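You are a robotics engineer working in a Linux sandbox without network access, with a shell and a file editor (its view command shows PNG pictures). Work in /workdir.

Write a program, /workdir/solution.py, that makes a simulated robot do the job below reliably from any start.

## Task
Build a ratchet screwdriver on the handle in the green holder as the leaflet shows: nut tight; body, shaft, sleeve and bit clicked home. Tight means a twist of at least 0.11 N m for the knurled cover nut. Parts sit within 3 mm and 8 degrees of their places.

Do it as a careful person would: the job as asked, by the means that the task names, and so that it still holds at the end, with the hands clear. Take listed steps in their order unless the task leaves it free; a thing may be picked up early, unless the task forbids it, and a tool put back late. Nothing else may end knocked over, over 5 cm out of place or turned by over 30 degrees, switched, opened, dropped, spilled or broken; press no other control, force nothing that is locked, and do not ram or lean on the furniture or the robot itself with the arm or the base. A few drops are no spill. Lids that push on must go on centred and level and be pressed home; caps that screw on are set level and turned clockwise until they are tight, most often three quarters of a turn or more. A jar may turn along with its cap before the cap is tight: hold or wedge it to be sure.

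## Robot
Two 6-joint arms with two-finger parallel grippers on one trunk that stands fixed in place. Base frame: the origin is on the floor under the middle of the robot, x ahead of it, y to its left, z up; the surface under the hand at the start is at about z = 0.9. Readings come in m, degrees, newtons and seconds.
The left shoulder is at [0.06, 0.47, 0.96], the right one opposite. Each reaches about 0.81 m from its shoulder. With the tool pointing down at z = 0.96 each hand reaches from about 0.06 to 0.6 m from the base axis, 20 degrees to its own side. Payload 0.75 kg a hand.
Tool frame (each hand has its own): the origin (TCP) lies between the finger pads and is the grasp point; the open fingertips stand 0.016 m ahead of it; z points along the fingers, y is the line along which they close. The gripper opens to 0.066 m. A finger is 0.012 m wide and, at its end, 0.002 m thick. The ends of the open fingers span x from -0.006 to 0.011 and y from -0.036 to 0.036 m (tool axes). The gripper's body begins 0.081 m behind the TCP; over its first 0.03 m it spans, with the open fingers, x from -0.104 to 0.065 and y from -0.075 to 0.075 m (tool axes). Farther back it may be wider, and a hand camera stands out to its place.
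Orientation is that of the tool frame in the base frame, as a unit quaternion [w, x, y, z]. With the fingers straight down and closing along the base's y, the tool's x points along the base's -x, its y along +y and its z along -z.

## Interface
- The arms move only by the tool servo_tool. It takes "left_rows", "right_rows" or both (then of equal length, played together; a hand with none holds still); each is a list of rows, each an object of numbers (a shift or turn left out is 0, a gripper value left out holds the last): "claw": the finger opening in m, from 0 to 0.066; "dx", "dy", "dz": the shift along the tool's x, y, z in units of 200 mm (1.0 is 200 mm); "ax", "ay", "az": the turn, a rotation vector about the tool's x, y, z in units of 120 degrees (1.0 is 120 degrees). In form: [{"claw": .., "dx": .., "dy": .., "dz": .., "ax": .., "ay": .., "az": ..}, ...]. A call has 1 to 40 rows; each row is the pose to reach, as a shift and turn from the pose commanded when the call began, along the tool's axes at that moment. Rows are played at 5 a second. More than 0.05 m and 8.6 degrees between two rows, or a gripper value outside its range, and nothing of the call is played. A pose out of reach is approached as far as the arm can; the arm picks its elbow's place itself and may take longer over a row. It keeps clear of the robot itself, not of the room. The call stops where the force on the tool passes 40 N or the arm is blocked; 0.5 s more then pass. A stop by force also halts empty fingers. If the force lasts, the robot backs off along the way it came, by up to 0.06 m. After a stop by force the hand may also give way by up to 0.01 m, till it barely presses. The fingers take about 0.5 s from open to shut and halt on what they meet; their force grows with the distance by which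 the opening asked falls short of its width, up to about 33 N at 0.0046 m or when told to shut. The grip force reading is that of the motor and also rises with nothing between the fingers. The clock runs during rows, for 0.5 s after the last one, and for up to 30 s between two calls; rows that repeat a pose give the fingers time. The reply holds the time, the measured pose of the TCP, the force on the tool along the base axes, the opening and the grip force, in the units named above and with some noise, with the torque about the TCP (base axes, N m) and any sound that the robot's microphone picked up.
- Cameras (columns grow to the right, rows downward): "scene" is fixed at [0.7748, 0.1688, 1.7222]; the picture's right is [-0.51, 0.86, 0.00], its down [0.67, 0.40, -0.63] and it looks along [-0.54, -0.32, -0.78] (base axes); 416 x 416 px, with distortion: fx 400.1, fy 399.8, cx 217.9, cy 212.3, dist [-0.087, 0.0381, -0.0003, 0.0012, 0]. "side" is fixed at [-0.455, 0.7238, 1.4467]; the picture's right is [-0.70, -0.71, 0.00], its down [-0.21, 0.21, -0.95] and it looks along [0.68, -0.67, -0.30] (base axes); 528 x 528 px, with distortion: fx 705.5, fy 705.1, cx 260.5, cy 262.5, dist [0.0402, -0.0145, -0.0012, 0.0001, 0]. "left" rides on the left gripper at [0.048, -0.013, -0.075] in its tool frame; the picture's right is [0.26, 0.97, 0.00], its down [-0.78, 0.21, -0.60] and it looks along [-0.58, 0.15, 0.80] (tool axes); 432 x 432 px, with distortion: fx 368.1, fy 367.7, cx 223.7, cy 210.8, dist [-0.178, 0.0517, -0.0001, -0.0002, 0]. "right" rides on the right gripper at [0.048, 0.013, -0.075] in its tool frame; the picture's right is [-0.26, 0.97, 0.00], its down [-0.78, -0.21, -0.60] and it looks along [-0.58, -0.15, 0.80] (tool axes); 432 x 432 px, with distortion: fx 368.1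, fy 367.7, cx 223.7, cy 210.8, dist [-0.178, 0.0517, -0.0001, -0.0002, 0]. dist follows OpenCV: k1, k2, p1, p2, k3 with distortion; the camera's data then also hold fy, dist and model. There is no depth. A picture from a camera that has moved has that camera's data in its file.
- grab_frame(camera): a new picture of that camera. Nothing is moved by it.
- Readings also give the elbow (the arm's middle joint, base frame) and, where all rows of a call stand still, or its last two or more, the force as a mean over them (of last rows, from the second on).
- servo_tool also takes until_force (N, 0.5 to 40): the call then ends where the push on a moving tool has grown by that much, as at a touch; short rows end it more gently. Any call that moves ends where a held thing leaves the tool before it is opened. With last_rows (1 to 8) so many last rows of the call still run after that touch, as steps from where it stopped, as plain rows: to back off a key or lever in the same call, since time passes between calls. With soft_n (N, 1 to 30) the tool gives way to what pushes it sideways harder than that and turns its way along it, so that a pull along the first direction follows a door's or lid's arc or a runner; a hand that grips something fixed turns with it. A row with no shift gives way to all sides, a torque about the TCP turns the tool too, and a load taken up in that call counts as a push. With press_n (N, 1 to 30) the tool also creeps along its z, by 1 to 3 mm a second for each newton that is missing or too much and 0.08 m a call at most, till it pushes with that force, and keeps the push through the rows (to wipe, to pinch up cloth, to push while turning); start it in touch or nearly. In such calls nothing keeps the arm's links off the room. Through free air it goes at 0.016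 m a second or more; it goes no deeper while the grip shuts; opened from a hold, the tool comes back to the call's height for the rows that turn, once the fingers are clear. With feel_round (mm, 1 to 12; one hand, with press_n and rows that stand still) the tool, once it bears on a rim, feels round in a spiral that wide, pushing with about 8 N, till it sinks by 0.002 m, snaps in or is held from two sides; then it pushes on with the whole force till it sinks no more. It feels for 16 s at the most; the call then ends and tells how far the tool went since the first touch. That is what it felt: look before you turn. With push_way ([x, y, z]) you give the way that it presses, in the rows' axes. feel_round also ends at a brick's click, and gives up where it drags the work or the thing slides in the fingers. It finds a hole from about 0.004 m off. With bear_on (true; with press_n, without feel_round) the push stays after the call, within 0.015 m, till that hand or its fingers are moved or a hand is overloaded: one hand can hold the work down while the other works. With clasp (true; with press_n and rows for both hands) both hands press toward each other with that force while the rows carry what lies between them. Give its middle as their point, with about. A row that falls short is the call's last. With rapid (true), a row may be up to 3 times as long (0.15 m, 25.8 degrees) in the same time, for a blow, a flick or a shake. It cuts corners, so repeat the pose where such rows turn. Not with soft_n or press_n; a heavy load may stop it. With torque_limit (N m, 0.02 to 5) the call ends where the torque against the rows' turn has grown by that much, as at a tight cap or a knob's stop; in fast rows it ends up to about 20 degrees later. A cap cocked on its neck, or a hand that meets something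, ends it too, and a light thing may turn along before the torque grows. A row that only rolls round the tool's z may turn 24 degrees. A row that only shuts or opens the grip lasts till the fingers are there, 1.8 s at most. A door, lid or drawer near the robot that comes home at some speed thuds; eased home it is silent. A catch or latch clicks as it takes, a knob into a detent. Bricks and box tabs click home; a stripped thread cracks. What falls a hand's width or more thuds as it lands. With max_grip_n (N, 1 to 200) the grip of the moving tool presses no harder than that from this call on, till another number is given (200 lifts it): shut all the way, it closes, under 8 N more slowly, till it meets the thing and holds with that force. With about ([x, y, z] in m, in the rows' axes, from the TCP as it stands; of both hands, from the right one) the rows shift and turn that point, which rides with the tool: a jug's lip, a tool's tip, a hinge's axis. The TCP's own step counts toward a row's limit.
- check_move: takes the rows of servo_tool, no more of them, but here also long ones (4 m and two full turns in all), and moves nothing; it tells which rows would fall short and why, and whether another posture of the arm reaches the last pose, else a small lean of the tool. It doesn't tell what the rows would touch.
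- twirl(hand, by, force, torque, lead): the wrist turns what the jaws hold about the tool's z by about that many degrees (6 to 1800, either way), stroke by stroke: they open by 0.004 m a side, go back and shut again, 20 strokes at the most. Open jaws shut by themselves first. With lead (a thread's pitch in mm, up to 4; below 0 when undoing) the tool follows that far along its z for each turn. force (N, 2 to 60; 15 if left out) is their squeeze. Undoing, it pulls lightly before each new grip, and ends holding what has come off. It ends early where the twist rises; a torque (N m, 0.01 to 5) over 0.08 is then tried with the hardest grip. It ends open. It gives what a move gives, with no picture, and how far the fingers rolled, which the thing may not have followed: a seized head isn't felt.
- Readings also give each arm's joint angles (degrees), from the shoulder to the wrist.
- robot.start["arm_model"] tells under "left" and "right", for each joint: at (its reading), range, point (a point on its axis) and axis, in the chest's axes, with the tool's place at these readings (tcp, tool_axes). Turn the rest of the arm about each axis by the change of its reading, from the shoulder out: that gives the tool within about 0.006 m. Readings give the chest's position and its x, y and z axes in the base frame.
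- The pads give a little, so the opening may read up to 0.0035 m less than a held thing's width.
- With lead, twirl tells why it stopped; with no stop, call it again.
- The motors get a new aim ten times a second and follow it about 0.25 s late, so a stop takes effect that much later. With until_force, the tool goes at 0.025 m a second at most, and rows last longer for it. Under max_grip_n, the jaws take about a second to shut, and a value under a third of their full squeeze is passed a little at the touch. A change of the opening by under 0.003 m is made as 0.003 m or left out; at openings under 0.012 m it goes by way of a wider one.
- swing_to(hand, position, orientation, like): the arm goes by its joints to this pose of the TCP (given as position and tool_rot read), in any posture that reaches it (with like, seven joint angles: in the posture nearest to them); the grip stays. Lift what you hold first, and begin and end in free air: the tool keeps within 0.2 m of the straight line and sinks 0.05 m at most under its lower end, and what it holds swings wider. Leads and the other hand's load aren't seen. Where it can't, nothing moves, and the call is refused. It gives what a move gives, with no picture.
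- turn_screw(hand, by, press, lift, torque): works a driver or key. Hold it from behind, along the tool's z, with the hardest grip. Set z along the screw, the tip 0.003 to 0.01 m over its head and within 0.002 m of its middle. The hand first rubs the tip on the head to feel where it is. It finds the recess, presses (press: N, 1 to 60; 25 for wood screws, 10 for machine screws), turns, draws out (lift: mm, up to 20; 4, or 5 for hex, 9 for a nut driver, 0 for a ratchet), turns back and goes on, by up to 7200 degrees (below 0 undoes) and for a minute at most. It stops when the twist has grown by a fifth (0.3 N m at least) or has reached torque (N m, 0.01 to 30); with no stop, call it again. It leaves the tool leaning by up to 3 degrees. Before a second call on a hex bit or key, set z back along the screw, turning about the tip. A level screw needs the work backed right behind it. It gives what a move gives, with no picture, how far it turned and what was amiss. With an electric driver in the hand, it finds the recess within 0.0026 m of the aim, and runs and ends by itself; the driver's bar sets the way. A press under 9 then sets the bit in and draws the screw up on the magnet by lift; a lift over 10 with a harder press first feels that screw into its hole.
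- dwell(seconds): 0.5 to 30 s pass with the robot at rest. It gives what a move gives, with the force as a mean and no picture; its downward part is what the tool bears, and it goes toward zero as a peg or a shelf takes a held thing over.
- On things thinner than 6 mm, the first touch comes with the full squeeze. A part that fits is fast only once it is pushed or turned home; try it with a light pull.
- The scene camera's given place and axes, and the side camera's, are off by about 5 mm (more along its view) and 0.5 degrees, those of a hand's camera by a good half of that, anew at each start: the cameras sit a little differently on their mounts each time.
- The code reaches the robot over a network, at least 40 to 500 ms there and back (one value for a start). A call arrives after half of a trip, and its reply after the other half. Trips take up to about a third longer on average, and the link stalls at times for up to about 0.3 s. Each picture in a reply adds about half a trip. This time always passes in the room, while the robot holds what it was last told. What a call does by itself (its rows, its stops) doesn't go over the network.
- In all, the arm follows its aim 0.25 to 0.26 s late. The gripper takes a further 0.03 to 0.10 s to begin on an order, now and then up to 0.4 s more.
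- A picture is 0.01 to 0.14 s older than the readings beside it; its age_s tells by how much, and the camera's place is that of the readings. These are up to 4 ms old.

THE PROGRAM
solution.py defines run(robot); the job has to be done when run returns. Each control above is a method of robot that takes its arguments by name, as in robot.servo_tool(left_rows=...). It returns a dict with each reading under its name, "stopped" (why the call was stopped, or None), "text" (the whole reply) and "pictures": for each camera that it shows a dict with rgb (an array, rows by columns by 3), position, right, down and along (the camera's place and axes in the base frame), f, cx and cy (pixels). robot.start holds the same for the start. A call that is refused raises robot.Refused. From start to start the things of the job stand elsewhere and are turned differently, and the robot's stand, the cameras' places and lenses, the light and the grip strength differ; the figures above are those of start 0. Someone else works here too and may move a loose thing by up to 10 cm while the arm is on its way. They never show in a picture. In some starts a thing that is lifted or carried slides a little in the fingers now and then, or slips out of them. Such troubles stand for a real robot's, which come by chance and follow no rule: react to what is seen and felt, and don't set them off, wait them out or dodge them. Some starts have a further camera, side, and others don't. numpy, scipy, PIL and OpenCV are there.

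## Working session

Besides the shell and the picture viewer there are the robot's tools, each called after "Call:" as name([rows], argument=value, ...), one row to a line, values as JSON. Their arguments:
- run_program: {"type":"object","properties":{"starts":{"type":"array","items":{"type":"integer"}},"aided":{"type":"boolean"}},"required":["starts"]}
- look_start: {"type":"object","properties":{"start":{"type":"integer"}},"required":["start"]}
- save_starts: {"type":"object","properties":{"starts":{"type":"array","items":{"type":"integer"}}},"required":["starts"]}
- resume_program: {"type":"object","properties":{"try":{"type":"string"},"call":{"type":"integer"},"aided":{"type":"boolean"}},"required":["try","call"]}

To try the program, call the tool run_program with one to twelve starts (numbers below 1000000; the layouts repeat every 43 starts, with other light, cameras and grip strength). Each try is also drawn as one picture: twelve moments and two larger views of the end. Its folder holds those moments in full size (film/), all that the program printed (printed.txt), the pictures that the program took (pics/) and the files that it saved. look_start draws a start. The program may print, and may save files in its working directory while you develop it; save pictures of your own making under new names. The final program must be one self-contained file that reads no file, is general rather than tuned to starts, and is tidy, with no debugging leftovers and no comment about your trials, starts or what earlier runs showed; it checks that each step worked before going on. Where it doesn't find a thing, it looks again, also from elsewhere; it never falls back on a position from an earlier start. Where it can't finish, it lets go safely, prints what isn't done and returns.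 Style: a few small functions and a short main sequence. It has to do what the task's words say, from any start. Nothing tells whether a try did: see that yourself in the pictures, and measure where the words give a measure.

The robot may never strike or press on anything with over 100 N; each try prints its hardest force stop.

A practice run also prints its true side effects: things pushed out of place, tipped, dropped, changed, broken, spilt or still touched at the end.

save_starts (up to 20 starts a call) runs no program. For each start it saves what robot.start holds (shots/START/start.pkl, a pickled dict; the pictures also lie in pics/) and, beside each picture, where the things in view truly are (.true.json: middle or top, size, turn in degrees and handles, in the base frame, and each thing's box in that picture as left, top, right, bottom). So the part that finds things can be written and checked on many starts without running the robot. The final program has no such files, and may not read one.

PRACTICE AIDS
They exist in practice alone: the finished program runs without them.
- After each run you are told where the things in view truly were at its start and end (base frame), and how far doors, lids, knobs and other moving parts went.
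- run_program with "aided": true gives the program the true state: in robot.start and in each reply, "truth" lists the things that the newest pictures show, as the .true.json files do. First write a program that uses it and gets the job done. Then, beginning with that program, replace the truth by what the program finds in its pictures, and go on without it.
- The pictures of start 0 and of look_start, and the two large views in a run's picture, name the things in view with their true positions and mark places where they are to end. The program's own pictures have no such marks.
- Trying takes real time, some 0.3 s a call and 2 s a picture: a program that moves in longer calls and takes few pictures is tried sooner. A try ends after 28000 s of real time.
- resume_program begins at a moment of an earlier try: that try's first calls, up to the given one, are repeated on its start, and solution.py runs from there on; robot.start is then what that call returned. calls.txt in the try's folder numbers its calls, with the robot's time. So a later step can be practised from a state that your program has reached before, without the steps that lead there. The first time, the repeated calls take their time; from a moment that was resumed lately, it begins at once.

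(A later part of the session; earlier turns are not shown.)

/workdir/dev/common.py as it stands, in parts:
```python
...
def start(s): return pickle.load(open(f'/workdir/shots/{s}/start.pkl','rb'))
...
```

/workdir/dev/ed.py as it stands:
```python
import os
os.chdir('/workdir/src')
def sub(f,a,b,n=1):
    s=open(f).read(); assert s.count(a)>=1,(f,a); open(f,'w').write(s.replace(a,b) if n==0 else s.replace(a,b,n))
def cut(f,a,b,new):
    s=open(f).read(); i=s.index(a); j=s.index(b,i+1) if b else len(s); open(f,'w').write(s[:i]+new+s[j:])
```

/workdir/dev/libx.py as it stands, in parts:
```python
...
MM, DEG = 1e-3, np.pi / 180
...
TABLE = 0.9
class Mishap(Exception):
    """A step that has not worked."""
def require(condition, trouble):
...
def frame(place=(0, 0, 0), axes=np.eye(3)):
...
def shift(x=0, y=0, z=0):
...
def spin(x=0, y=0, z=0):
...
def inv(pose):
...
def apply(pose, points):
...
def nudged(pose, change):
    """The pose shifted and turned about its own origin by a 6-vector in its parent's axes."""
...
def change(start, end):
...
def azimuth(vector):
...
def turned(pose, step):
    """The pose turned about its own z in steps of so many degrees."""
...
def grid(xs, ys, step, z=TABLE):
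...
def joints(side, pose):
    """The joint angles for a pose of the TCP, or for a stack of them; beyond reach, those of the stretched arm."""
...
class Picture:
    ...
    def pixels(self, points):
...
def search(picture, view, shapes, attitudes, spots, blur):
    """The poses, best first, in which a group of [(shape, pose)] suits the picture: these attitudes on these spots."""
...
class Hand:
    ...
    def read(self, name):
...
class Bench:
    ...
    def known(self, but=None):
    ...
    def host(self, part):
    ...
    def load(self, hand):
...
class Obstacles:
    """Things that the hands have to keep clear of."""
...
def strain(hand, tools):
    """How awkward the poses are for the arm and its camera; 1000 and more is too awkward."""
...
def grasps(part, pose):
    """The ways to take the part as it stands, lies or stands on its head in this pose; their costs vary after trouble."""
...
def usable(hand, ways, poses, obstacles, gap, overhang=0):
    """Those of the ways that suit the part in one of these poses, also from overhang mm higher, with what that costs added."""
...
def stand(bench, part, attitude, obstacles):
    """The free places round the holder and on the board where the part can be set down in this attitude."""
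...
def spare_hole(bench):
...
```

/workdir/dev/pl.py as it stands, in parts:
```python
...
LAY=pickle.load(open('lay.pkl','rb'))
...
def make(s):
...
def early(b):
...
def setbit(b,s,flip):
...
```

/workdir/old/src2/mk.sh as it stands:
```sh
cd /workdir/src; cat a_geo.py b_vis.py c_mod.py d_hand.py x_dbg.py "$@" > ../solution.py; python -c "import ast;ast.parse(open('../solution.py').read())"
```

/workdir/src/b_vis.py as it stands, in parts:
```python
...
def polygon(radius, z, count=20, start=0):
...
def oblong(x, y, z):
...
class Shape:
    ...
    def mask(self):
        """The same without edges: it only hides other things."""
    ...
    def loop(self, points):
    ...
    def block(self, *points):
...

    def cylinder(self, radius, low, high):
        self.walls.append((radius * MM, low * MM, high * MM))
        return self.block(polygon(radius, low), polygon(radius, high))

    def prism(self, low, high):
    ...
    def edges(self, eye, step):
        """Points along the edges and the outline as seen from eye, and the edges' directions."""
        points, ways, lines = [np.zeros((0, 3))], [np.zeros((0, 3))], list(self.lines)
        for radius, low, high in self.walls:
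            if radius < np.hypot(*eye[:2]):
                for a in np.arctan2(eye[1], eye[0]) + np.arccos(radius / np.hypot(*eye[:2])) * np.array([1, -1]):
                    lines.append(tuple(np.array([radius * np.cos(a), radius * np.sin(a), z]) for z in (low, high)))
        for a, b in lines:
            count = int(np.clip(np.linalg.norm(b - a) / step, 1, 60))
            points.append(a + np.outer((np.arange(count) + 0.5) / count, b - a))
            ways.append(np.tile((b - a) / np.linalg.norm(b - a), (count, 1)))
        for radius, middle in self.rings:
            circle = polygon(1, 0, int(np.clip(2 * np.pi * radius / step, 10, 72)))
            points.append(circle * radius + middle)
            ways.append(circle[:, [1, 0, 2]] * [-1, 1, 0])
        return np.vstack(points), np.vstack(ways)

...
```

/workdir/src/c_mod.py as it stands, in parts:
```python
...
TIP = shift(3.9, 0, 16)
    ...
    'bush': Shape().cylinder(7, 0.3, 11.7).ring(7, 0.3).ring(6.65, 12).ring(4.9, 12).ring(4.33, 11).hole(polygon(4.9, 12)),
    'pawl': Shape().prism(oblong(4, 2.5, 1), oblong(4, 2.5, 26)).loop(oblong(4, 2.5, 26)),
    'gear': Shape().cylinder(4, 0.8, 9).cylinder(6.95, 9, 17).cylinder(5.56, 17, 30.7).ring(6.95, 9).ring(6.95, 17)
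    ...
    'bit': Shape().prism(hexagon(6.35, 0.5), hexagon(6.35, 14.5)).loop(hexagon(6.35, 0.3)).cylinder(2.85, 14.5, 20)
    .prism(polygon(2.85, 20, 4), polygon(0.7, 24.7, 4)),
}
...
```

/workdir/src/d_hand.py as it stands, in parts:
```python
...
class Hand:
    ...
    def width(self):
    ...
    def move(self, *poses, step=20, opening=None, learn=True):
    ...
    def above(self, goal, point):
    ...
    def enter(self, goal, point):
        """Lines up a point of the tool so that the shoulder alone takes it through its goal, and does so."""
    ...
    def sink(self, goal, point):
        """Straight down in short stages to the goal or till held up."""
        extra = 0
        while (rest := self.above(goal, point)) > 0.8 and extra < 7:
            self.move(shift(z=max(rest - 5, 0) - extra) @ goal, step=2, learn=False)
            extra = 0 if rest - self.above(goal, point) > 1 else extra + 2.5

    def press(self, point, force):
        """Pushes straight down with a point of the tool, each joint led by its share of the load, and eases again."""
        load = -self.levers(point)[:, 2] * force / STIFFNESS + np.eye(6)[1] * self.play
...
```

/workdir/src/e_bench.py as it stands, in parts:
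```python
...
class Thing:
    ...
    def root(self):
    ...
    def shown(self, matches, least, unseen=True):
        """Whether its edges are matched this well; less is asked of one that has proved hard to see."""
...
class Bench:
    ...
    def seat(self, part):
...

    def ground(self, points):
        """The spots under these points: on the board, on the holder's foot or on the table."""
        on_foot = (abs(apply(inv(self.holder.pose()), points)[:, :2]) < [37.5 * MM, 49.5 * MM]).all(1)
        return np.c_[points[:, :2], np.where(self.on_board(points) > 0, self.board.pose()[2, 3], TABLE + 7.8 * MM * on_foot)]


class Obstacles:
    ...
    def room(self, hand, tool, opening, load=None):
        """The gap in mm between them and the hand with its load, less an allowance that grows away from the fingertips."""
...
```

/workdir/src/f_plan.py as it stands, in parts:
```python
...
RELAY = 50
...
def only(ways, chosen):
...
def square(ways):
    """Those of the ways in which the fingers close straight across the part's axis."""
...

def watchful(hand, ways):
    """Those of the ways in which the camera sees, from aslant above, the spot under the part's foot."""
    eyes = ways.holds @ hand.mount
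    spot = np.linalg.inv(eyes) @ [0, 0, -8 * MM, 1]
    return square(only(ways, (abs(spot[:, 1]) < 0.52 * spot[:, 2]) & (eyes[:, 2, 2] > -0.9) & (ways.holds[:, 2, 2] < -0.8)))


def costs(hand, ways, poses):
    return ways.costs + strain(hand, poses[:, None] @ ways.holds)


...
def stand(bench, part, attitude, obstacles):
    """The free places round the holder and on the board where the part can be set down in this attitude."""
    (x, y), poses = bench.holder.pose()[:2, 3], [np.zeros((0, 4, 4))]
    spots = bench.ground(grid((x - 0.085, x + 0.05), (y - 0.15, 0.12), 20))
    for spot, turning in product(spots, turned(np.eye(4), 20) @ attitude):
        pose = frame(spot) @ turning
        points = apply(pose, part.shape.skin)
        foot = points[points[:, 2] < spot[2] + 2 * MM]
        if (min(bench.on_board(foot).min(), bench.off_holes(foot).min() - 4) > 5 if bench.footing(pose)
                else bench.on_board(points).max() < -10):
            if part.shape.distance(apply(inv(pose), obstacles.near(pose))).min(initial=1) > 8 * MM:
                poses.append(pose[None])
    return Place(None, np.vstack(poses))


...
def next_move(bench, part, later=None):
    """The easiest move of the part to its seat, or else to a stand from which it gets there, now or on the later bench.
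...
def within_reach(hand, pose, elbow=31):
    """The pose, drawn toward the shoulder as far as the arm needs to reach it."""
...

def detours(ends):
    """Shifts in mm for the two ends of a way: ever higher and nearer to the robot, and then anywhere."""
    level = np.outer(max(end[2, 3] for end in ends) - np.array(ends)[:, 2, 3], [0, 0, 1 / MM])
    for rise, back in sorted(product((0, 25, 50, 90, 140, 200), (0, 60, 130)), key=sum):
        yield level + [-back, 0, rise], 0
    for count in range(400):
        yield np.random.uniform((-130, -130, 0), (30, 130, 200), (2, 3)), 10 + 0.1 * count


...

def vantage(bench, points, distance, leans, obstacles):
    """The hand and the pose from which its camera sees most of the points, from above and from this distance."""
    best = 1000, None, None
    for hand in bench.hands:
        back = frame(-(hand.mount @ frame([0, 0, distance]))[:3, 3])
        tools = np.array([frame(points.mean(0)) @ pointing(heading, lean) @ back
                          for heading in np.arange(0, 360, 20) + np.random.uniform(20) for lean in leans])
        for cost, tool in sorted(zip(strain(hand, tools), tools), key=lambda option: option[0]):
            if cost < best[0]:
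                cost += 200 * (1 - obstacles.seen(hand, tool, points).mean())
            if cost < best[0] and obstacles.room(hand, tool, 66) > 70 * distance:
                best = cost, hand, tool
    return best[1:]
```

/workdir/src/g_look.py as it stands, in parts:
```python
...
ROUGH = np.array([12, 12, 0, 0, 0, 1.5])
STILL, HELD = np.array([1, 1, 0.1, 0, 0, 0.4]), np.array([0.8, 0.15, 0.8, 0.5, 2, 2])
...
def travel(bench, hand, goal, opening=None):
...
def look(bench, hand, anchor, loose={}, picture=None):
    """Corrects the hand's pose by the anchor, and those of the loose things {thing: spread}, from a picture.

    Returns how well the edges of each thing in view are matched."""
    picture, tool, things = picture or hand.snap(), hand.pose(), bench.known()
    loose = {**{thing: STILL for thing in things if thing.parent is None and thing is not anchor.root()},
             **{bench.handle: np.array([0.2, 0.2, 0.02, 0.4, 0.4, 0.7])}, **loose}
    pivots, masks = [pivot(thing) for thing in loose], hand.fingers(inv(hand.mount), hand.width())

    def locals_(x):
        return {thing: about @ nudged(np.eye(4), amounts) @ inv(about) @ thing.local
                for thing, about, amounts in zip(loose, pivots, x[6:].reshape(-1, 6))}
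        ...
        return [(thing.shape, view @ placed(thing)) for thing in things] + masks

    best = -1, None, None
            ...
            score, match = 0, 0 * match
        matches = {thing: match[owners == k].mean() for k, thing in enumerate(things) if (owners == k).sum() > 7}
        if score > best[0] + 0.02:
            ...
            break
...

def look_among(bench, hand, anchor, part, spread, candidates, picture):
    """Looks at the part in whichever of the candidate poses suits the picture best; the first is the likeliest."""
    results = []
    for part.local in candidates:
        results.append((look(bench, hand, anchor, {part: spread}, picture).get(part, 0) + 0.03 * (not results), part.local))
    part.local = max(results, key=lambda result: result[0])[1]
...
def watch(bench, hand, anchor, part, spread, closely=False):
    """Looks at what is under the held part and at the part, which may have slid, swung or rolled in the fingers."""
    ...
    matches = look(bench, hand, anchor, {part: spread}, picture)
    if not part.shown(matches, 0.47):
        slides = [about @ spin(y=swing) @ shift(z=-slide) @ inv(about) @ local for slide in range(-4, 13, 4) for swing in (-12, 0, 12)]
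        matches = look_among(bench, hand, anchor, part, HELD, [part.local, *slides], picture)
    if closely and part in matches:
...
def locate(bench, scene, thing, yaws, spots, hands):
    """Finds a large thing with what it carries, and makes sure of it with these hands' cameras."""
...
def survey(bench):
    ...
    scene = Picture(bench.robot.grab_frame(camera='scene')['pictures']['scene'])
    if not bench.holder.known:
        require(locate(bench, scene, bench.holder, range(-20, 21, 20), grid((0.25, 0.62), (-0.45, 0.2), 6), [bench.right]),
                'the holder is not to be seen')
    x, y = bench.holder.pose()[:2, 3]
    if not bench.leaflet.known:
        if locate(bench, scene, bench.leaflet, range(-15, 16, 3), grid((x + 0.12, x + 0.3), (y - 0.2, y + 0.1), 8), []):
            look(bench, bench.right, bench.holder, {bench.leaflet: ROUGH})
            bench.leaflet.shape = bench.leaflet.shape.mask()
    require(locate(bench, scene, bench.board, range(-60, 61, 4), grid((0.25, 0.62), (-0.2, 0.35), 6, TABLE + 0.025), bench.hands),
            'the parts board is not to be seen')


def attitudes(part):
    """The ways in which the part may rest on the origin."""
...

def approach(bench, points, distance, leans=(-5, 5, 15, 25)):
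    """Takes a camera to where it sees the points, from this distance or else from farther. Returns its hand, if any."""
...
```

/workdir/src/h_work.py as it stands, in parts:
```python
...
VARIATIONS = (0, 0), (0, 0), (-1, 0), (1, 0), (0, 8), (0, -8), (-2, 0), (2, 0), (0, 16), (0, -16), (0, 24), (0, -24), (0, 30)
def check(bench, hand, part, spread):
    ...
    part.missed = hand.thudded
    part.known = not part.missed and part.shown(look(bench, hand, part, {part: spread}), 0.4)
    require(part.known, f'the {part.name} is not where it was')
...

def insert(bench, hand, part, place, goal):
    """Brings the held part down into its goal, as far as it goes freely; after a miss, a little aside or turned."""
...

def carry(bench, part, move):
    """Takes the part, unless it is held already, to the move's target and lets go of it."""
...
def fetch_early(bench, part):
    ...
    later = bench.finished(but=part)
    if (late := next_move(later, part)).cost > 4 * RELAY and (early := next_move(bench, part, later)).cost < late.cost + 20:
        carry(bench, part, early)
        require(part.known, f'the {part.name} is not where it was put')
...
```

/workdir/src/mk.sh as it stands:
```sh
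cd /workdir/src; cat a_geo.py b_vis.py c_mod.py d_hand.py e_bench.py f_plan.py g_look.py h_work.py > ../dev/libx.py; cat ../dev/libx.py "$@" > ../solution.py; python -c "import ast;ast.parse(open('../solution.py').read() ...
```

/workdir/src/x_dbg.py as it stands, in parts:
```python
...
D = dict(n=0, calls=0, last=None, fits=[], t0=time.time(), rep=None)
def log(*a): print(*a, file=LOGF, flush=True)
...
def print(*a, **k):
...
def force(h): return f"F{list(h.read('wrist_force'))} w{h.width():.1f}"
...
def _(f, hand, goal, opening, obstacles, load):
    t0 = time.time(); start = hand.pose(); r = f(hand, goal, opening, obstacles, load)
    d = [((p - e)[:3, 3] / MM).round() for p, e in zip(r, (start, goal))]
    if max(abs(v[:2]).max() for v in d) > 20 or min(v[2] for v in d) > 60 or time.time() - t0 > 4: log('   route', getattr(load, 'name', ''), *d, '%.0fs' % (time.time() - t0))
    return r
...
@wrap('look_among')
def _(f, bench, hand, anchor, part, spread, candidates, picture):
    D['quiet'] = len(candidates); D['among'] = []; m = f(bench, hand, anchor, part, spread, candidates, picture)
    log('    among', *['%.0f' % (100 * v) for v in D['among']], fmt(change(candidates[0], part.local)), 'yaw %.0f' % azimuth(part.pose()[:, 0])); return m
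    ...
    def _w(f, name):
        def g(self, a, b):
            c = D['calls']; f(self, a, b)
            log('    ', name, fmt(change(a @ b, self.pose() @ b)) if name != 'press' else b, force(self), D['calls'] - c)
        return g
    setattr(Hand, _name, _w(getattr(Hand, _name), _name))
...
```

View /workdir/v/a.png

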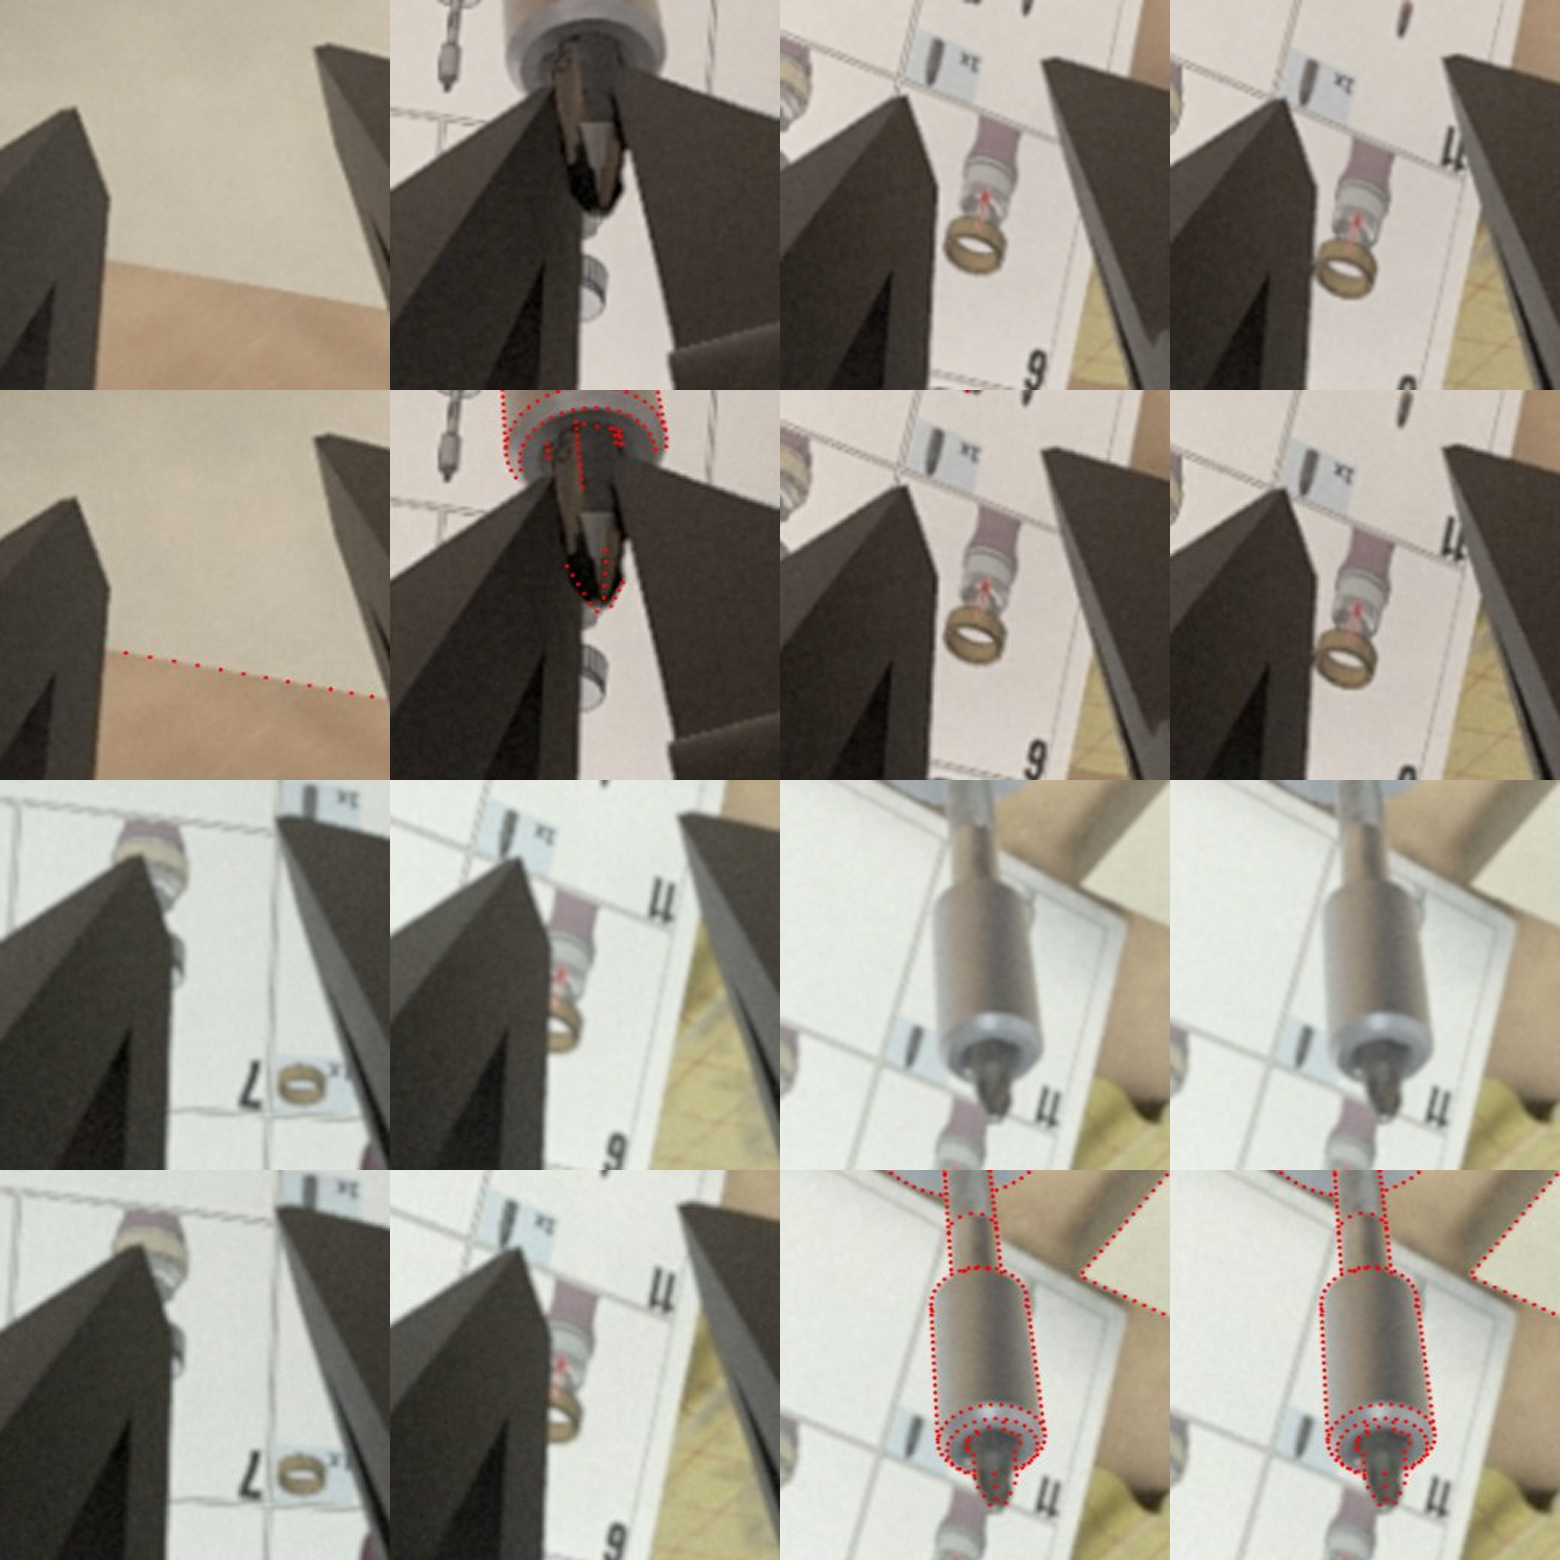

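```bash
cd /workdir/runs; python - <<'E'
import glob,re,collections,numpy as np
for f in sorted(glob.glob('03[4-8]_*/log.txt')):
    L=open(f).read().split('\n'); cur=None; out=[]
    for i,l in enumerate(L):
        if l.startswith('MOUNT'): cur=l.split()[1]
        if l.strip().startswith('among'):
            v=[int(x) for x in l.split('[')[0].split()[1:]]
            if len(v)==16:
                ch=[float(x) for x in re.search(r'\[([^\]]*)\]',l).group(1).split()]
                if np.linalg.norm(ch[:3])>2:
                    ctx='S' if any('sink' in x for x in L[i-3:i]) else 'H'
                    t=re.findall(r' t(\d+) z([\d.]+)',L[i-1])
                    out.append(f"{cur}{ctx} {v[0]}>{max(v)} d{ch[0]:.0f},{ch[2]:.0f},{ch[4]:.0f} t{'/'.join(a for a,b in t)}")
    if out: print(f[:-8],' | '.join(out[:7]))
E
```

```text
034_start11 shaftS 48>54 d2,3,0 t2
034_start14 collarS 39>54 d-2,10,-20 t1 | shaftS 41>50 d7,1,11 t2
034_start2 bitS 36>47 d-2,-4,-9 t16 | bitH 48>56 d-4,-5,-10 t3 | bitS 20>77 d-1,-5,2 t1 | bitS 0>25 d2,0,12 t30
034_start3 shaftH 48>54 d1,3,-1 t3 | shaftS 41>50 d9,-6,21 t18 | shaftH 47>52 d-10,15,-27 t4 | shaftH 40>55 d7,-8,20 t25
034_start5 bitH 33>46 d-2,5,-11 t91
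034_start9 shaftS 55>62 d6,-3,15 t15
036_start14 bitS 32>52 d-0,-4,13 t1 | bitH 44>69 d0,4,-12 t12
036_start2 gearS 46>67 d4,-2,10 t2
037_start0 bitH 57>63 d-5,-1,-14 t0
037_start12 sleeveS 72>72 d-11,-1,-28 t32 | bitS 45>62 d-3,-3,-8 t1
037_start17 pawlH 48>54 d1,9,-2 t1/0 | collarS 45>48 d-1,14,-28 t1
038_start26 pawlH 50>55 d1,12,-1 t0/0 | bitS 51>61 d-4,0,-11 t1
038_start27 pawlS 45>51 d-3,0,-12 t2/0
038_start28 pawlH 34>53 d3,8,3 t0/0 | pawlS 40>53 d-5,12,-10 t4/0
038_start32 pawlH 31>57 d3,-0,10 t0/0 | bitH 58>65 d-6,4,0 t1 | bitS 52>64 d-2,3,-8 t7
038_start35 pawlH 31>48 d-4,-5,-10 t0/0 | pawlH 34>61 d3,-6,14 t174/0
```

```bash
cd /workdir/dev; python - <<'E'
from libx import *
import pickle
ims=[]
for s,h,yaw in ((34,(.596,-.069),45),(25,(.473,-.12),0),(39,(.373,-.12),0),(29,(.423,-.07),0)):
    st=pickle.load(open(f'../shots/{s}/start.pkl','rb')); p=Picture(st['pictures']['scene']); H=frame([*h,.9])@spin(z=yaw)
    im=cv2.resize(p.rgb[...,::-1],None,fx=2,fy=2,interpolation=cv2.INTER_CUBIC)
    pts=[(x,y,0) for x in (-.12,-.14,-.16) for y in np.arange(-.4,.56,.02)]+[(x,y,0) for y in (.48,.5,.52) for x in np.arange(-.12,.4,.02)]
    for q in p.pixels(apply(inv(p.pose)@H,np.array(pts))): cv2.circle(im,tuple(int(round(v*2+.5)) for v in q),1,(255,0,0),-1)
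    ims.append(im[100:800,:780])
cv2.imwrite('../v/a.png',np.vstack([np.hstack(ims[:2]),np.hstack(ims[2:])]))
E
```

```text
(no output)
```

View /workdir/v/a.png

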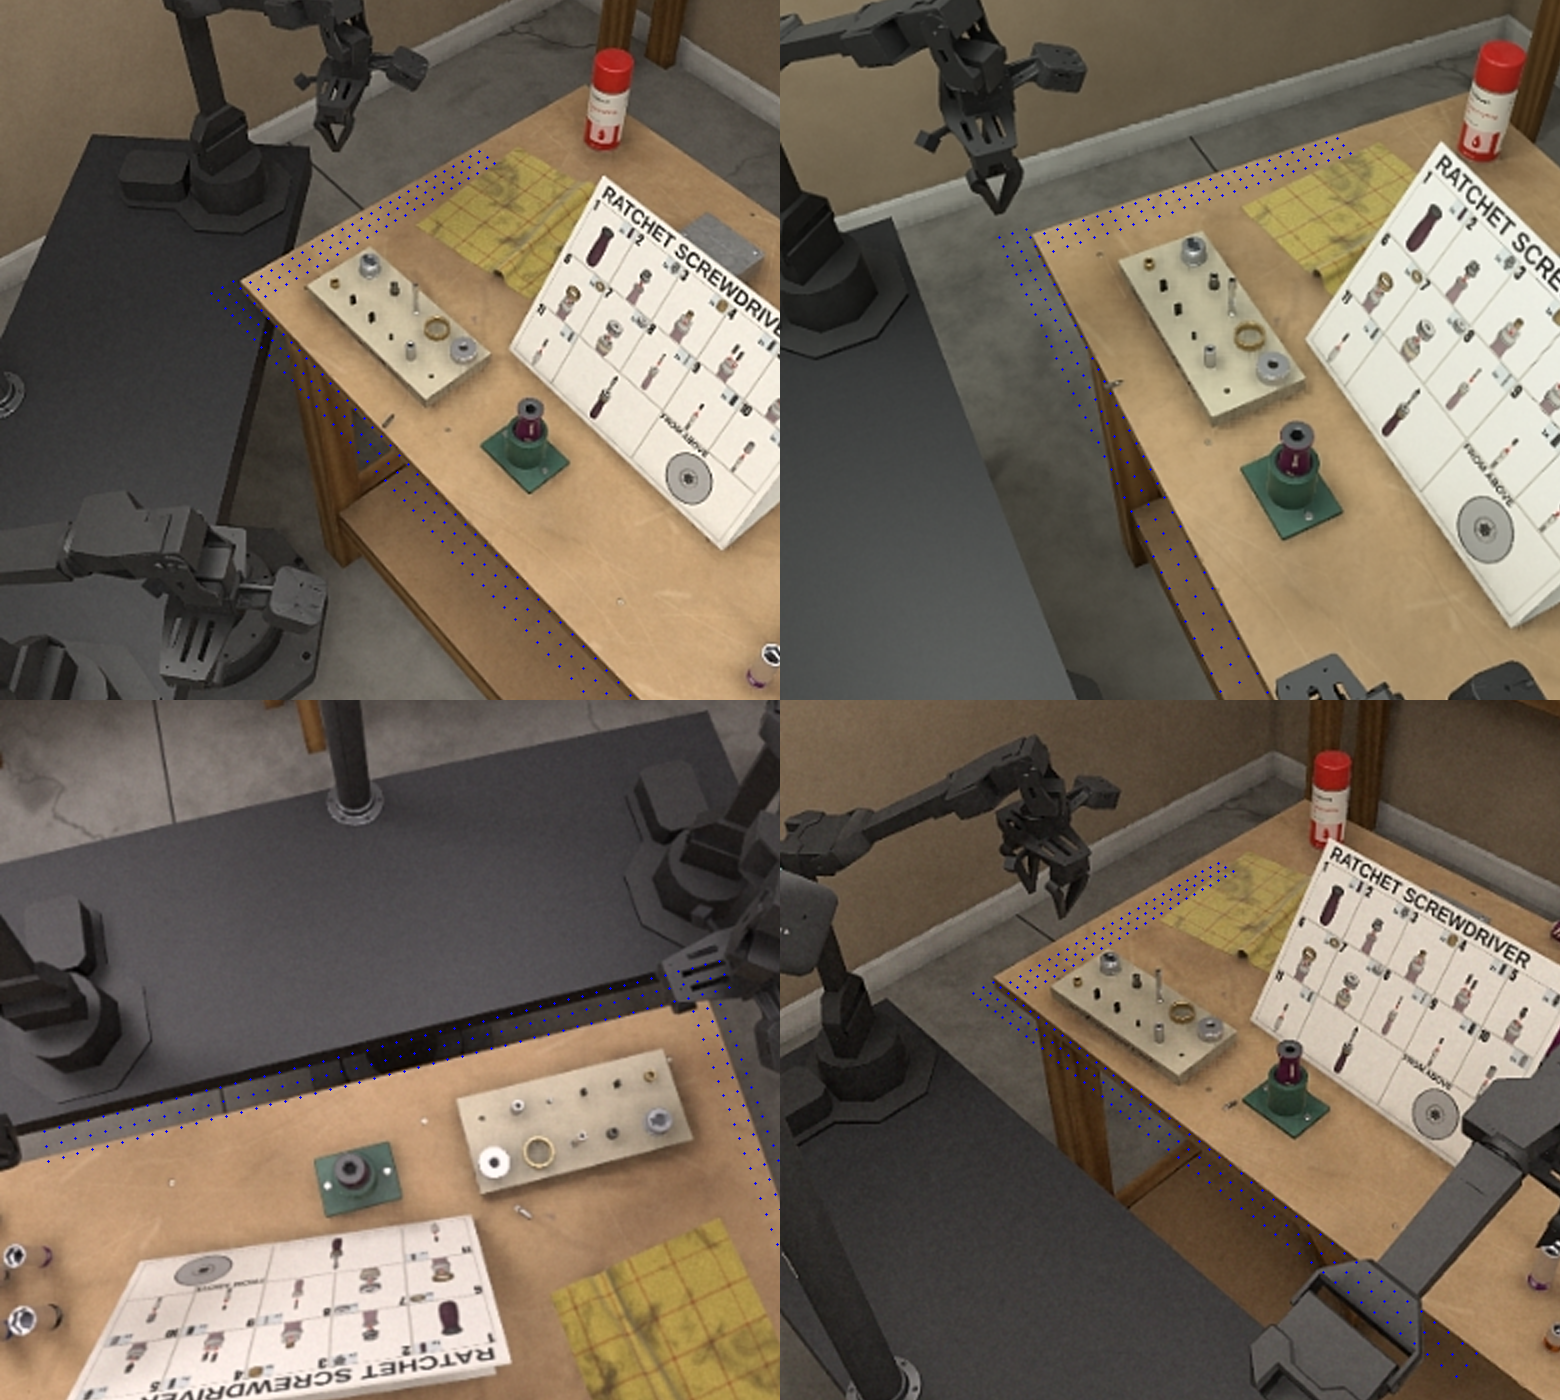

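```bash
cd /workdir/src; cat ../dev/pl.py | cut -c1-220; PYTHONPATH=../dev python - <<'E'
from ed import *
# cones
sub('b_vis.py', '''    def cylinder(self, radius, low, high):
        self.walls.append((radius * MM, low * MM, high * MM))
        return self.block(polygon(radius, low), polygon(radius, high))
''', '''    def cylinder(self, radius, low, high, taper=0):
        self.walls.append((radius * MM, low * MM, high * MM, taper))
        return self.block(polygon(radius, low), polygon(radius - taper * (high - low), high))
''')
sub('b_vis.py', '''        for radius, low, high in self.walls:
            if radius < np.hypot(*eye[:2]):
                for a in np.arctan2(eye[1], eye[0]) + np.arccos(radius / np.hypot(*eye[:2])) * np.array([1, -1]):
                    lines.append(tuple(np.array([radius * np.cos(a), radius * np.sin(a), z]) for z in (low, high)))
''', '''        for radius, low, high, taper in self.walls:
            radii = radius - taper * (np.array([low, high, eye[2]]) - low)
            if abs(radii[2]) < np.hypot(*eye[:2]):
                for a in np.arctan2(eye[1], eye[0]) + np.arccos(radii[2] / np.hypot(*eye[:2])) * np.array([1, -1]):
                    lines.append(np.c_[radii[:2] * np.cos(a), radii[:2] * np.sin(a), [low, high]])
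''')
sub('c_mod.py', "    .prism(polygon(2.85, 20, 4), polygon(0.7, 24.7, 4)),", "    .cylinder(2.8, 20, 24.7, 0.46),")
sub('c_mod.py', ".loop(oblong(4, 2.5, 26)),", ".loop(oblong(4, 2.5, 26)).loop(oblong(4, 2.5, 1)),")
# matches
sub('g_look.py', "matches = {thing: match[owners == k].mean() for k, thing in enumerate(things) if (owners == k).sum() > 7}",
 "matches = {thing: np.r_[match[owners == k], [0.4] * 6].mean() for k, thing in enumerate(things) if (owners == k).sum() > 7}")
sub('g_look.py', "    Returns how well the edges of each thing in view are matched.", "    Returns how well the edges of each thing in view are matched; a few edge points say little either way.")
sub('g_look.py', '''def look_among(bench, hand, anchor, part, spread, candidates, picture):
    """Looks at the part in whichever of the candidate poses suits the picture best; the first is the likeliest."""''',
'''def look_among(bench, hand, anchor, part, spread, candidates, picture, lead=0.03):
    """Looks at the part in whichever of the candidate poses suits the picture best; the first is given a lead."""''')
sub('g_look.py', "+ 0.03 * (not results)", "+ lead * (not results)")
sub('g_look.py', "    if not part.shown(matches, 0.47):\n        slides", "    if not part.shown(matches, 0.47, unseen=False):\n        slides")
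sub('g_look.py', "HELD, [part.local, *slides], picture)", "HELD, [part.local, *slides], picture, 0.08)")
sub('x_dbg.py', "def _(f, bench, hand, anchor, part, spread, candidates, picture):", "def _(f, bench, hand, anchor, part, spread, candidates, picture, *a):")
sub('x_dbg.py', "m = f(bench, hand, anchor, part, spread, candidates, picture)", "m = f(bench, hand, anchor, part, spread, candidates, picture, *a)")
sub('x_dbg.py', "c = D['calls']; f(self, a, b)", "c = D['calls']; r = f(self, a, b)")
sub('x_dbg.py', "force(self), D['calls'] - c)\n", "force(self), D['calls'] - c, r)\n            return r\n")
# holder frame
sub('e_bench.py', "    def ground(self, points):", '''    def area(self, xs, ys, step):
        """A grid of spots on the table, laid out along the axes of the holder, which is screwed to it."""
        return apply(self.holder.pose(), grid(xs, ys, step, 0))

    def ground(self, points):''')
sub('f_plan.py', '''    (x, y), poses = bench.holder.pose()[:2, 3], [np.zeros((0, 4, 4))]
    spots = bench.ground(grid((x - 0.085, x + 0.05), (y - 0.15, 0.12), 20))
    for spot, turning in product(spots, turned''', '''    spots, poses = bench.ground(bench.area((-0.085, 0.05), (-0.15, 0.45), 20)), [np.zeros((0, 4, 4))]
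    for spot, turning in product(spots[spots[:, 1] < 0.12], turned''')
sub('g_look.py', '''    x, y = bench.holder.pose()[:2, 3]
    spots = bench.ground(grid((x - 0.112, x + 0.21), (y - 0.34, 0.42), 2))
''', '''    spots = bench.ground(bench.area((-0.128, 0.21), (-0.34, 0.52), 2))
''')
cut('g_look.py', "    if not bench.holder.known:\n", "def attitudes(", '''    if not bench.holder.known:
        require(locate(bench, scene, bench.holder, range(-60, 61, 20), grid((0.25, 0.7), (-0.45, 0.2), 6), [bench.right]),
                'the holder is not to be seen')
    yaw = azimuth(bench.holder.pose()[:, 0])
    if not bench.leaflet.known:
        if locate(bench, scene, bench.leaflet, yaw + np.arange(-15, 16, 3), bench.area((0.12, 0.3), (-0.2, 0.1), 8), []):
            look(bench, bench.right, bench.holder, {bench.leaflet: ROUGH})
            bench.leaflet.shape = bench.leaflet.shape.mask()
    spots = bench.area((-0.12, 0.2), (0.05, 0.52), 6) + [0, 0, 25 * MM]
    require(locate(bench, scene, bench.board, yaw + np.arange(-48, 49, 4), spots, bench.hands), 'the parts board is not to be seen')


''')
sub('h_work.py', "    if (late := next_move(later, part)).cost > 4 * RELAY and (early := next_move(bench, part, later)).cost < late.cost + 20:\n",
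 "    late = next_move(later, part).cost\n    if late > 4 * RELAY and (early := next_move(bench, part, later)).hand and early.cost < late + 20:\n")
# insertion
sub('d_hand.py', '''        """Straight down in short stages to the goal or till held up."""
        extra = 0
''', '''        """Straight down in short stages to the goal or till held up. Returns whether it went freely all the way."""
        extra, free = 0, True
''')
sub('d_hand.py', '''            extra = 0 if rest - self.above(goal, point) > 1 else extra + 2.5
''', '''            extra = 0 if rest - self.above(goal, point) > 1 else extra + 2.5
            free = free and (not extra or rest < 3)
        return free
''')
cut('h_work.py', "def insert(", "def carry(", '''def went_in(bench, hand, part, place, goal, free):
    """Whether the held part is deep enough in its goal and, if it has met something on the way, still straight."""
    local = part.local
    matches = look(bench, hand, place.parent, {part: HELD / 2}) if free else watch(bench, hand, place.parent, part, HELD / 2)
    pose = inv(goal.pose()) @ part.pose()
    deep = pose[2, 3] / MM < place.depth + min(3.7, (place.mouth - place.depth) / 2)
    if deep and part.shown(matches, 0.3) and pose[2, 2] > np.cos(7 * DEG):
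        return True
    part.local = local


def insert(bench, hand, part, place, goal):
    """Brings the held part down into its goal, as far as it goes freely; after a miss, a little aside or turned."""
    def tool(height, aside=(0, 0), twist=0):
        return shift(*aside, height) @ goal.pose() @ spin(z=twist) @ inv(part.local)

    # a pawl keeps to the outer wall of its slot, or its foot lands on the bush
    drift, outward = np.zeros(2), place.parent.pose()[:2, :2] @ np.sign(part.kind.seat[:2])
    for attempt, (farther, twist) in enumerate(VARIATIONS):
        travel(bench, hand, tool(place.mouth + 18))
        matches = watch(bench, hand, place.parent, part, HELD, closely=attempt % 4 == 1 or not attempt and part.name == 'shaft')
        require(hand.width() > part.width / 2, f'the {part.name} has slipped out')
        require(part.shown(matches, 0.36), f'the {part.name} is askew in the fingers')
        if not any(match > 0.45 and thing.root() is place.parent.root() for thing, match in matches.items()):
            hand.checked = None
            continue
        hand.move(tool(place.mouth + 6, twist=twist))
        look(bench, hand, place.parent, {part: HELD / 2})
        sight = (goal.pose() - hand.pose() @ hand.mount)[:2, 3]
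        aside = farther * sight / np.linalg.norm(sight) + np.random.normal(0, min(0.1 * attempt, 0.5), 2) - drift
        hand.enter(tool(place.mouth, aside + 0.8 * outward, twist), part.local)
        if (rest := hand.above(tool(place.mouth), part.local)) < 1.8:
            free = hand.sink(tool(place.depth, aside + 1.6 * outward, twist), part.local)
            if went_in(bench, hand, part, place, goal, free and rest < -0.7):
                return
        drift = 0.6 * drift + 0.4 * np.clip((part.pose() - goal.pose())[:2, 3] / MM - aside, -2, 2)
        hand.rise(place.mouth + 5 - hand.above(tool(0), part.local))
    raise Mishap(f'the {part.name} does not go in')


''')
sub('h_work.py', "part.shown(look(bench, hand, part, {part: spread}), 0.4)", "part.shown(look(bench, hand, part, {part: spread}), 0.3 if hand.clicked else 0.4)")
# routes
cut('f_plan.py', "def detours(ends):", "def vantage(", '''def detours(start, goal):
    """Poses by which a way may lead, with a cost: ever higher and nearer to the robot, low for a stretch, and then anywhere."""
    top = max(start[2, 3], goal[2, 3])
    for rise, back in sorted(product((0, 25, 50, 90, 140, 200), (0, 60, 130)), key=sum):
        yield [shift(-back, 0, rise + (top - end[2, 3]) / MM) @ end for end in (start, goal)], 0
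    for rise, share, over in product((10, 35, 60), (0.75, 0.5, 0.25), (5, 30)) if top - start[2, 3] > 0.08 else ():
        foot = nudged(start, share * change(start, goal) * [1, 1, 0, 1, 1, 1])
        yield [shift(z=rise) @ start, shift(z=rise) @ foot, shift(z=over + (top - start[2, 3]) / MM) @ foot, shift(z=over) @ goal], 0
    for count in range(400):
        yield [shift(*np.random.uniform((-130, -130, 0), (30, 130, 200))) @ end for end in (start, goal)], 10 + 0.1 * count


def route(hand, goal, opening, obstacles, load):
    """The poses of a short way to the goal that is clear of the obstacles and keeps a load low over the table."""
    def from_ends(tool):
        return min(np.linalg.norm((tool - end)[:3, 3]) for end in (start, goal))

    def risk(tool):
        return 40 * np.exp(-obstacles.room(hand, tool, opening, load) / 5)

    start, best = hand.pose(), (200, None)
    for detour, cost in detours(start, goal):
        if cost > best[0]:
            break
        poses = [within_reach(hand, pose) for pose in detour] + [within_reach(hand, goal, 25)]
        way = hand.way(poses, 25)
        x, _, z = (way @ TIP)[:, :3, 3].T
        cost += 0.3 * len(way) + bool(load) * (10 * (z - TABLE) + 40 * np.maximum(0, min(x[0], x[-1]) - x)).sum()
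        tools = [tool for tool in sorted(way, key=from_ends) if from_ends(tool) > 0.015]
        if (cost < best[0] and abs(np.diff(joints(hand.side, way), axis=0)).max() < 30 * DEG
                and all(risk(tool) < min(best[0] - cost, 70) for tool in tools)):
            best = min(best, (cost + np.linalg.norm([*map(risk, tools)]), poses), key=lambda option: option[0])
    require(best[1], 'the way is blocked')
    return best[1]


''')
sub('x_dbg.py', '''    d = [((p - e)[:3, 3] / MM).round() for p, e in zip(r, (start, goal))]
    if max(abs(v[:2]).max() for v in d) > 20 or min(v[2] for v in d) > 60 or time.time() - t0 > 4: log(''', '''    d = [((p - e)[:3, 3] / MM).round() for p, e in zip((r[0], r[-2]), (start, goal))]
    if load or time.time() - t0 > 6: log(''')
sub('x_dbg.py', "getattr(load, 'name', ''), *d,", "getattr(load, 'name', ''), len(r), *d,")
E
sh mk.sh x_dbg.py
```

```text
from common import *; from libx import *
import types
Hand.mount_error=lambda s:np.zeros(6)
LAY=pickle.load(open('lay.pkl','rb'))
for s in (24,37):
    G=pickle.load(open(f'/workdir/runs/029_start{s}/g.pkl','rb')); T={t['name']:t for g in G for t in g[5]}
    B=T['beige parts board']; LAY[s]['board']=frame([*B['centre'][:2],.925])@spin(z=B['yaw']+90); b=T.get('new cross-head bit'); LAY[s]['bit']=b and (b['centre'],b['yaw'])
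LAY[34]['holder']=frame([.423,-.12,.9]); LAY[34]['leaflet']=frame([.63,-.2,.9])
ST=start(0)
def make(s):
    L=LAY[s]; b=Bench(types.SimpleNamespace(start=ST)); b.board.local,b.holder.local,b.leaflet.local=L['board'],L['holder'],L['leaflet']
    for t in b.things: t.known=True
    return b
def desc(m,src):
    lean=lambda t:np.arccos(-t[2,2])/DEG*np.sign(-t[2,0])
    return f"{m.hand.side[0].upper()}{m.cost:.0f}/{lean(src@m.grasp):.0f}"+(f">{lean(m.target@m.grasp):.0f}" if src[2,2]<.7 else '')+('' if m.place.mouth else 'b' if m.place.parent else 't')+('E' if m.width==25 else '')
def chain(b,p):
    out=[]
    for k in range(4):
        try: m=next_move(b,p)
        except Mishap: out.append('NONE'); break
        out.append(desc(m,p.pose())); p.put(m.place.parent,m.target)
        if p.parent is b.host(p): break
    p.parent,p.local=b.host(p),shift(*p.kind.seat)
    return ','.join(out)
def early(b):
    p=b.parts[-1]
    try:
        m=next_move(b.finished(p),p)
        if m.cost<120: return 'late'
    except Mishap: pass
    try: m=next_move(b,p,b.finished(p))
    except Mishap: return 'NONE'
    d=desc(m,p.pose())
    if not m.place.mouth: p.put(m.place.parent,m.target)
    return d
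def setbit(b,s,flip):
    c,y=LAY[s]['bit']; b.parts[-1].put(None,frame([*c[:2],.9])@spin(z=y-90+flip)@lying(b.parts[-1]))
if __name__=='__main__':
  for s in map(int,sys.argv[1:]):
    if LAY[s]['board'] is None or LAY[s]['bit'] is None: continue
    b=make(s); t0=time.time(); setbit(b,s,180); e=[early(b)]; setbit(b,s,0); e+=[early(b)]; line=[chain(b,p) for p in b.parts]+e
    print(s,' '.join(line[:10]),'|',*line[10:],'%.0fs'%(time.time()-t0),flush=True)
```

```bash
cd /workdir/dev; sed -i 's/^LAY\[34\].*/LAY[34]["holder"]=frame([.596,-.069,.9])@spin(z=45); LAY[34]["leaflet"]=frame([.804,.011,.9])@spin(z=41)/' pl.py; python -c "
from pl import *
print(LAY[34]); print(LAY[25]['leaflet'][:3,3], LAY[25]['holder'][:3,3]); print([(s,LAY[s]['holder'][:2,3].round(3).tolist()) for s in LAY if s>23 and LAY[s]['holder'] is not None])" | cut -c1-600; (python pl2.py all 34 & python t8.py | tail -3; wait) 2>&1 | cut -c1-260
```

```text
{'holder': array([[ 0.70710678, -0.70710678,  0.        ,  0.596     ],
       [ 0.70710678,  0.70710678,  0.        , -0.069     ],
       [ 0.        ,  0.        ,  1.        ,  0.9       ],
       [ 0.        ,  0.        ,  0.        ,  1.        ]]), 'leaflet': array([[ 0.75470958, -0.65605903,  0.        ,  0.804     ],
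       [ 0.65605903,  0.75470958,  0.        ,  0.011     ],
       [ 0.        ,  0.        ,  1.        ,  0.9       ],
       [ 0.        ,  0.        ,  0.        ,  1.        ]]), 'board': array([[ 0.69465837, -0.7193398 ,  0.        ,  0.396     ],
       [ 0.7193398 ,  0.69465837,  0.        ,  0.137     ],
       [ 0.        ,  0.        ,  1.        ,  0.925     ],
       [ 0.        ,  0.        ,  0.        ,  1.        ]]), 'bit': ([0.404, -0.03, 0.903], 150.0)}
[ 0.69107897 -0.14696577  0.9       ] [ 0.48331555 -0.11459821  0.9       ]
[(24, [0.358, -0.084]), (25, [0.483, -0.115]), (26, [0.376, -0.185]), (27, [0.373, -0.17]), (28, [0.37, -0.18]), (29, [0.436, -0.054]), (30, [0.423, -0.27]), (31, [0.423, -0.22]), (32, [0.376, -0.162]), (33, [0.429, -0.073]), (34, [0.596, -0.069]), (35, [0.376, -0.174]), (36, [0.37, -0.168]), (37, [0.46, -0.132]), (38, [0.376, -0.162]), (39, [0.376, -0.131])]
[array([ 0.363, -0.14 ,  1.221]), array([ 0.515, -0.125,  0.986]), array([ 0.499, -0.167,  0.949])] 2.5549466609954834
[array([ 0.371, -0.217,  1.258]), array([ 0.502, -0.15 ,  1.046]), array([ 0.499, -0.167,  0.949])] 2.107161521911621
[array([ 0.347, -0.129,  1.227]), array([ 0.5  , -0.137,  1.027]), array([ 0.499, -0.167,  0.949])] 2.2118968963623047
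34 NONE NONE NONE NONE NONE NONE NONE NONE NONE NONE | late1000/1000 NONE 49s
```

```bash
cd /workdir/src; PYTHONPATH=../dev python - <<'E'
from ed import *
cut('f_plan.py', "def watchful(", "def costs(", '''def watchful(hand, ways):
    """Those of the ways in which the camera sees the spot under the part's foot; flat fingers are only for a far reach."""
    eyes = ways.holds @ hand.mount
    spot = np.linalg.inv(eyes) @ [0, 0, -8 * MM, 1]
    ways = ways._replace(costs=ways.costs + 100 * (ways.holds[:, 2, 2] > -0.8))
    return square(only(ways, (abs(spot[:, 1]) < 0.52 * spot[:, 2]) & (eyes[:, 2, 2] > -0.9)))


''')
sub('g_look.py', "leans=(-5, 5, 15, 25)", "leans=range(-5, 56, 10)")
E
sh mk.sh x_dbg.py; cd ../dev; (python pl2.py all 34 & python pl2.py all 25 37; wait) 2>&1 | cut -c1-330
```

```text
25 L81/15t,R20/25 L86/10t,R34/25 L112/10t,R55/35 L104/10t,R47/35 L85/15t,R29/30 L104/30t,R18/25 R73/35 L113/25,R45/35 L106/10t,R52/35 R78/35 | late199 L199/-25>65b,R57/35 50s
34 NONE R189/50 R186/55 R186/50 R206/55 R185/50 R197/55 NONE R206/60 R204/60 | late1000/1000 NONE 55s
```

```bash
cd /workdir/dev; cat > t9.py <<'E'
from pl2 import *
b=make(34); setbit(b,34,0); R=b.right
for part in b.parts:
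    kind=part.kind
    if part.name in ('body','shaft','bit'):
        then=Obstacles(b.known(but=part)); seat=turned(b.seat(part),kind.symmetry)
        w=watchful(R,grasps(part,np.eye(4))); poses=shift(z=kind.depth)@seat
        t=strain(R,poses[:,None]@w.picks); print(part.name,len(w.costs),'strain ok',(t<1000).sum(), t.min())
        for r,k in np.argwhere(t<1000)[:8]:
            tool=poses[r]@w.picks[k]; print('  lean',np.arccos(-tool[2,2])//DEG,(joints('right',shift(z=25)@tool)/DEG).round(),'room',round(then.room(R,tool,w.widths[k]+6),1),[t_.name for t_ in b.known(but=part) if Obstacles([t_]).room(R,tool,w.widths[k]+6)<0])
        last=usable(R,w,poses,then,6); print('  last',len(last.costs))
        st=spare_hole(b) if kind.name=='shaft' else stand(b,part,np.eye(4),then)
        if len(last.costs):
            c=costs(R,last,shift(z=st.depth)@st.poses); print('  stands',len(st.poses),(c<1000).sum(),c.min())
            for r,k in np.argwhere(c<1000)[::max(1,(c<1000).sum()//6)]:
                tool=shift(z=st.depth)@st.poses[r]@last.holds[k]; print('    ',st.poses[r][:3,3].round(3),round(then.room(R,tool,last.widths[k]+6),1),[t_.name for t_ in b.known(but=part) if Obstacles([t_]).room(R,tool,last.widths[k]+6)<0])
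    part.parent,part.local=b.host(part),shift(*kind.seat)
E
python t9.py 2>&1 | cut -c1-160
```

```text
body 240 strain ok 0 1115.2640175119689
  last 0
shaft 264 strain ok 0 1115.2625560856752
  last 0
bit 90 strain ok 0 1096.8827590790033
  last 0
```

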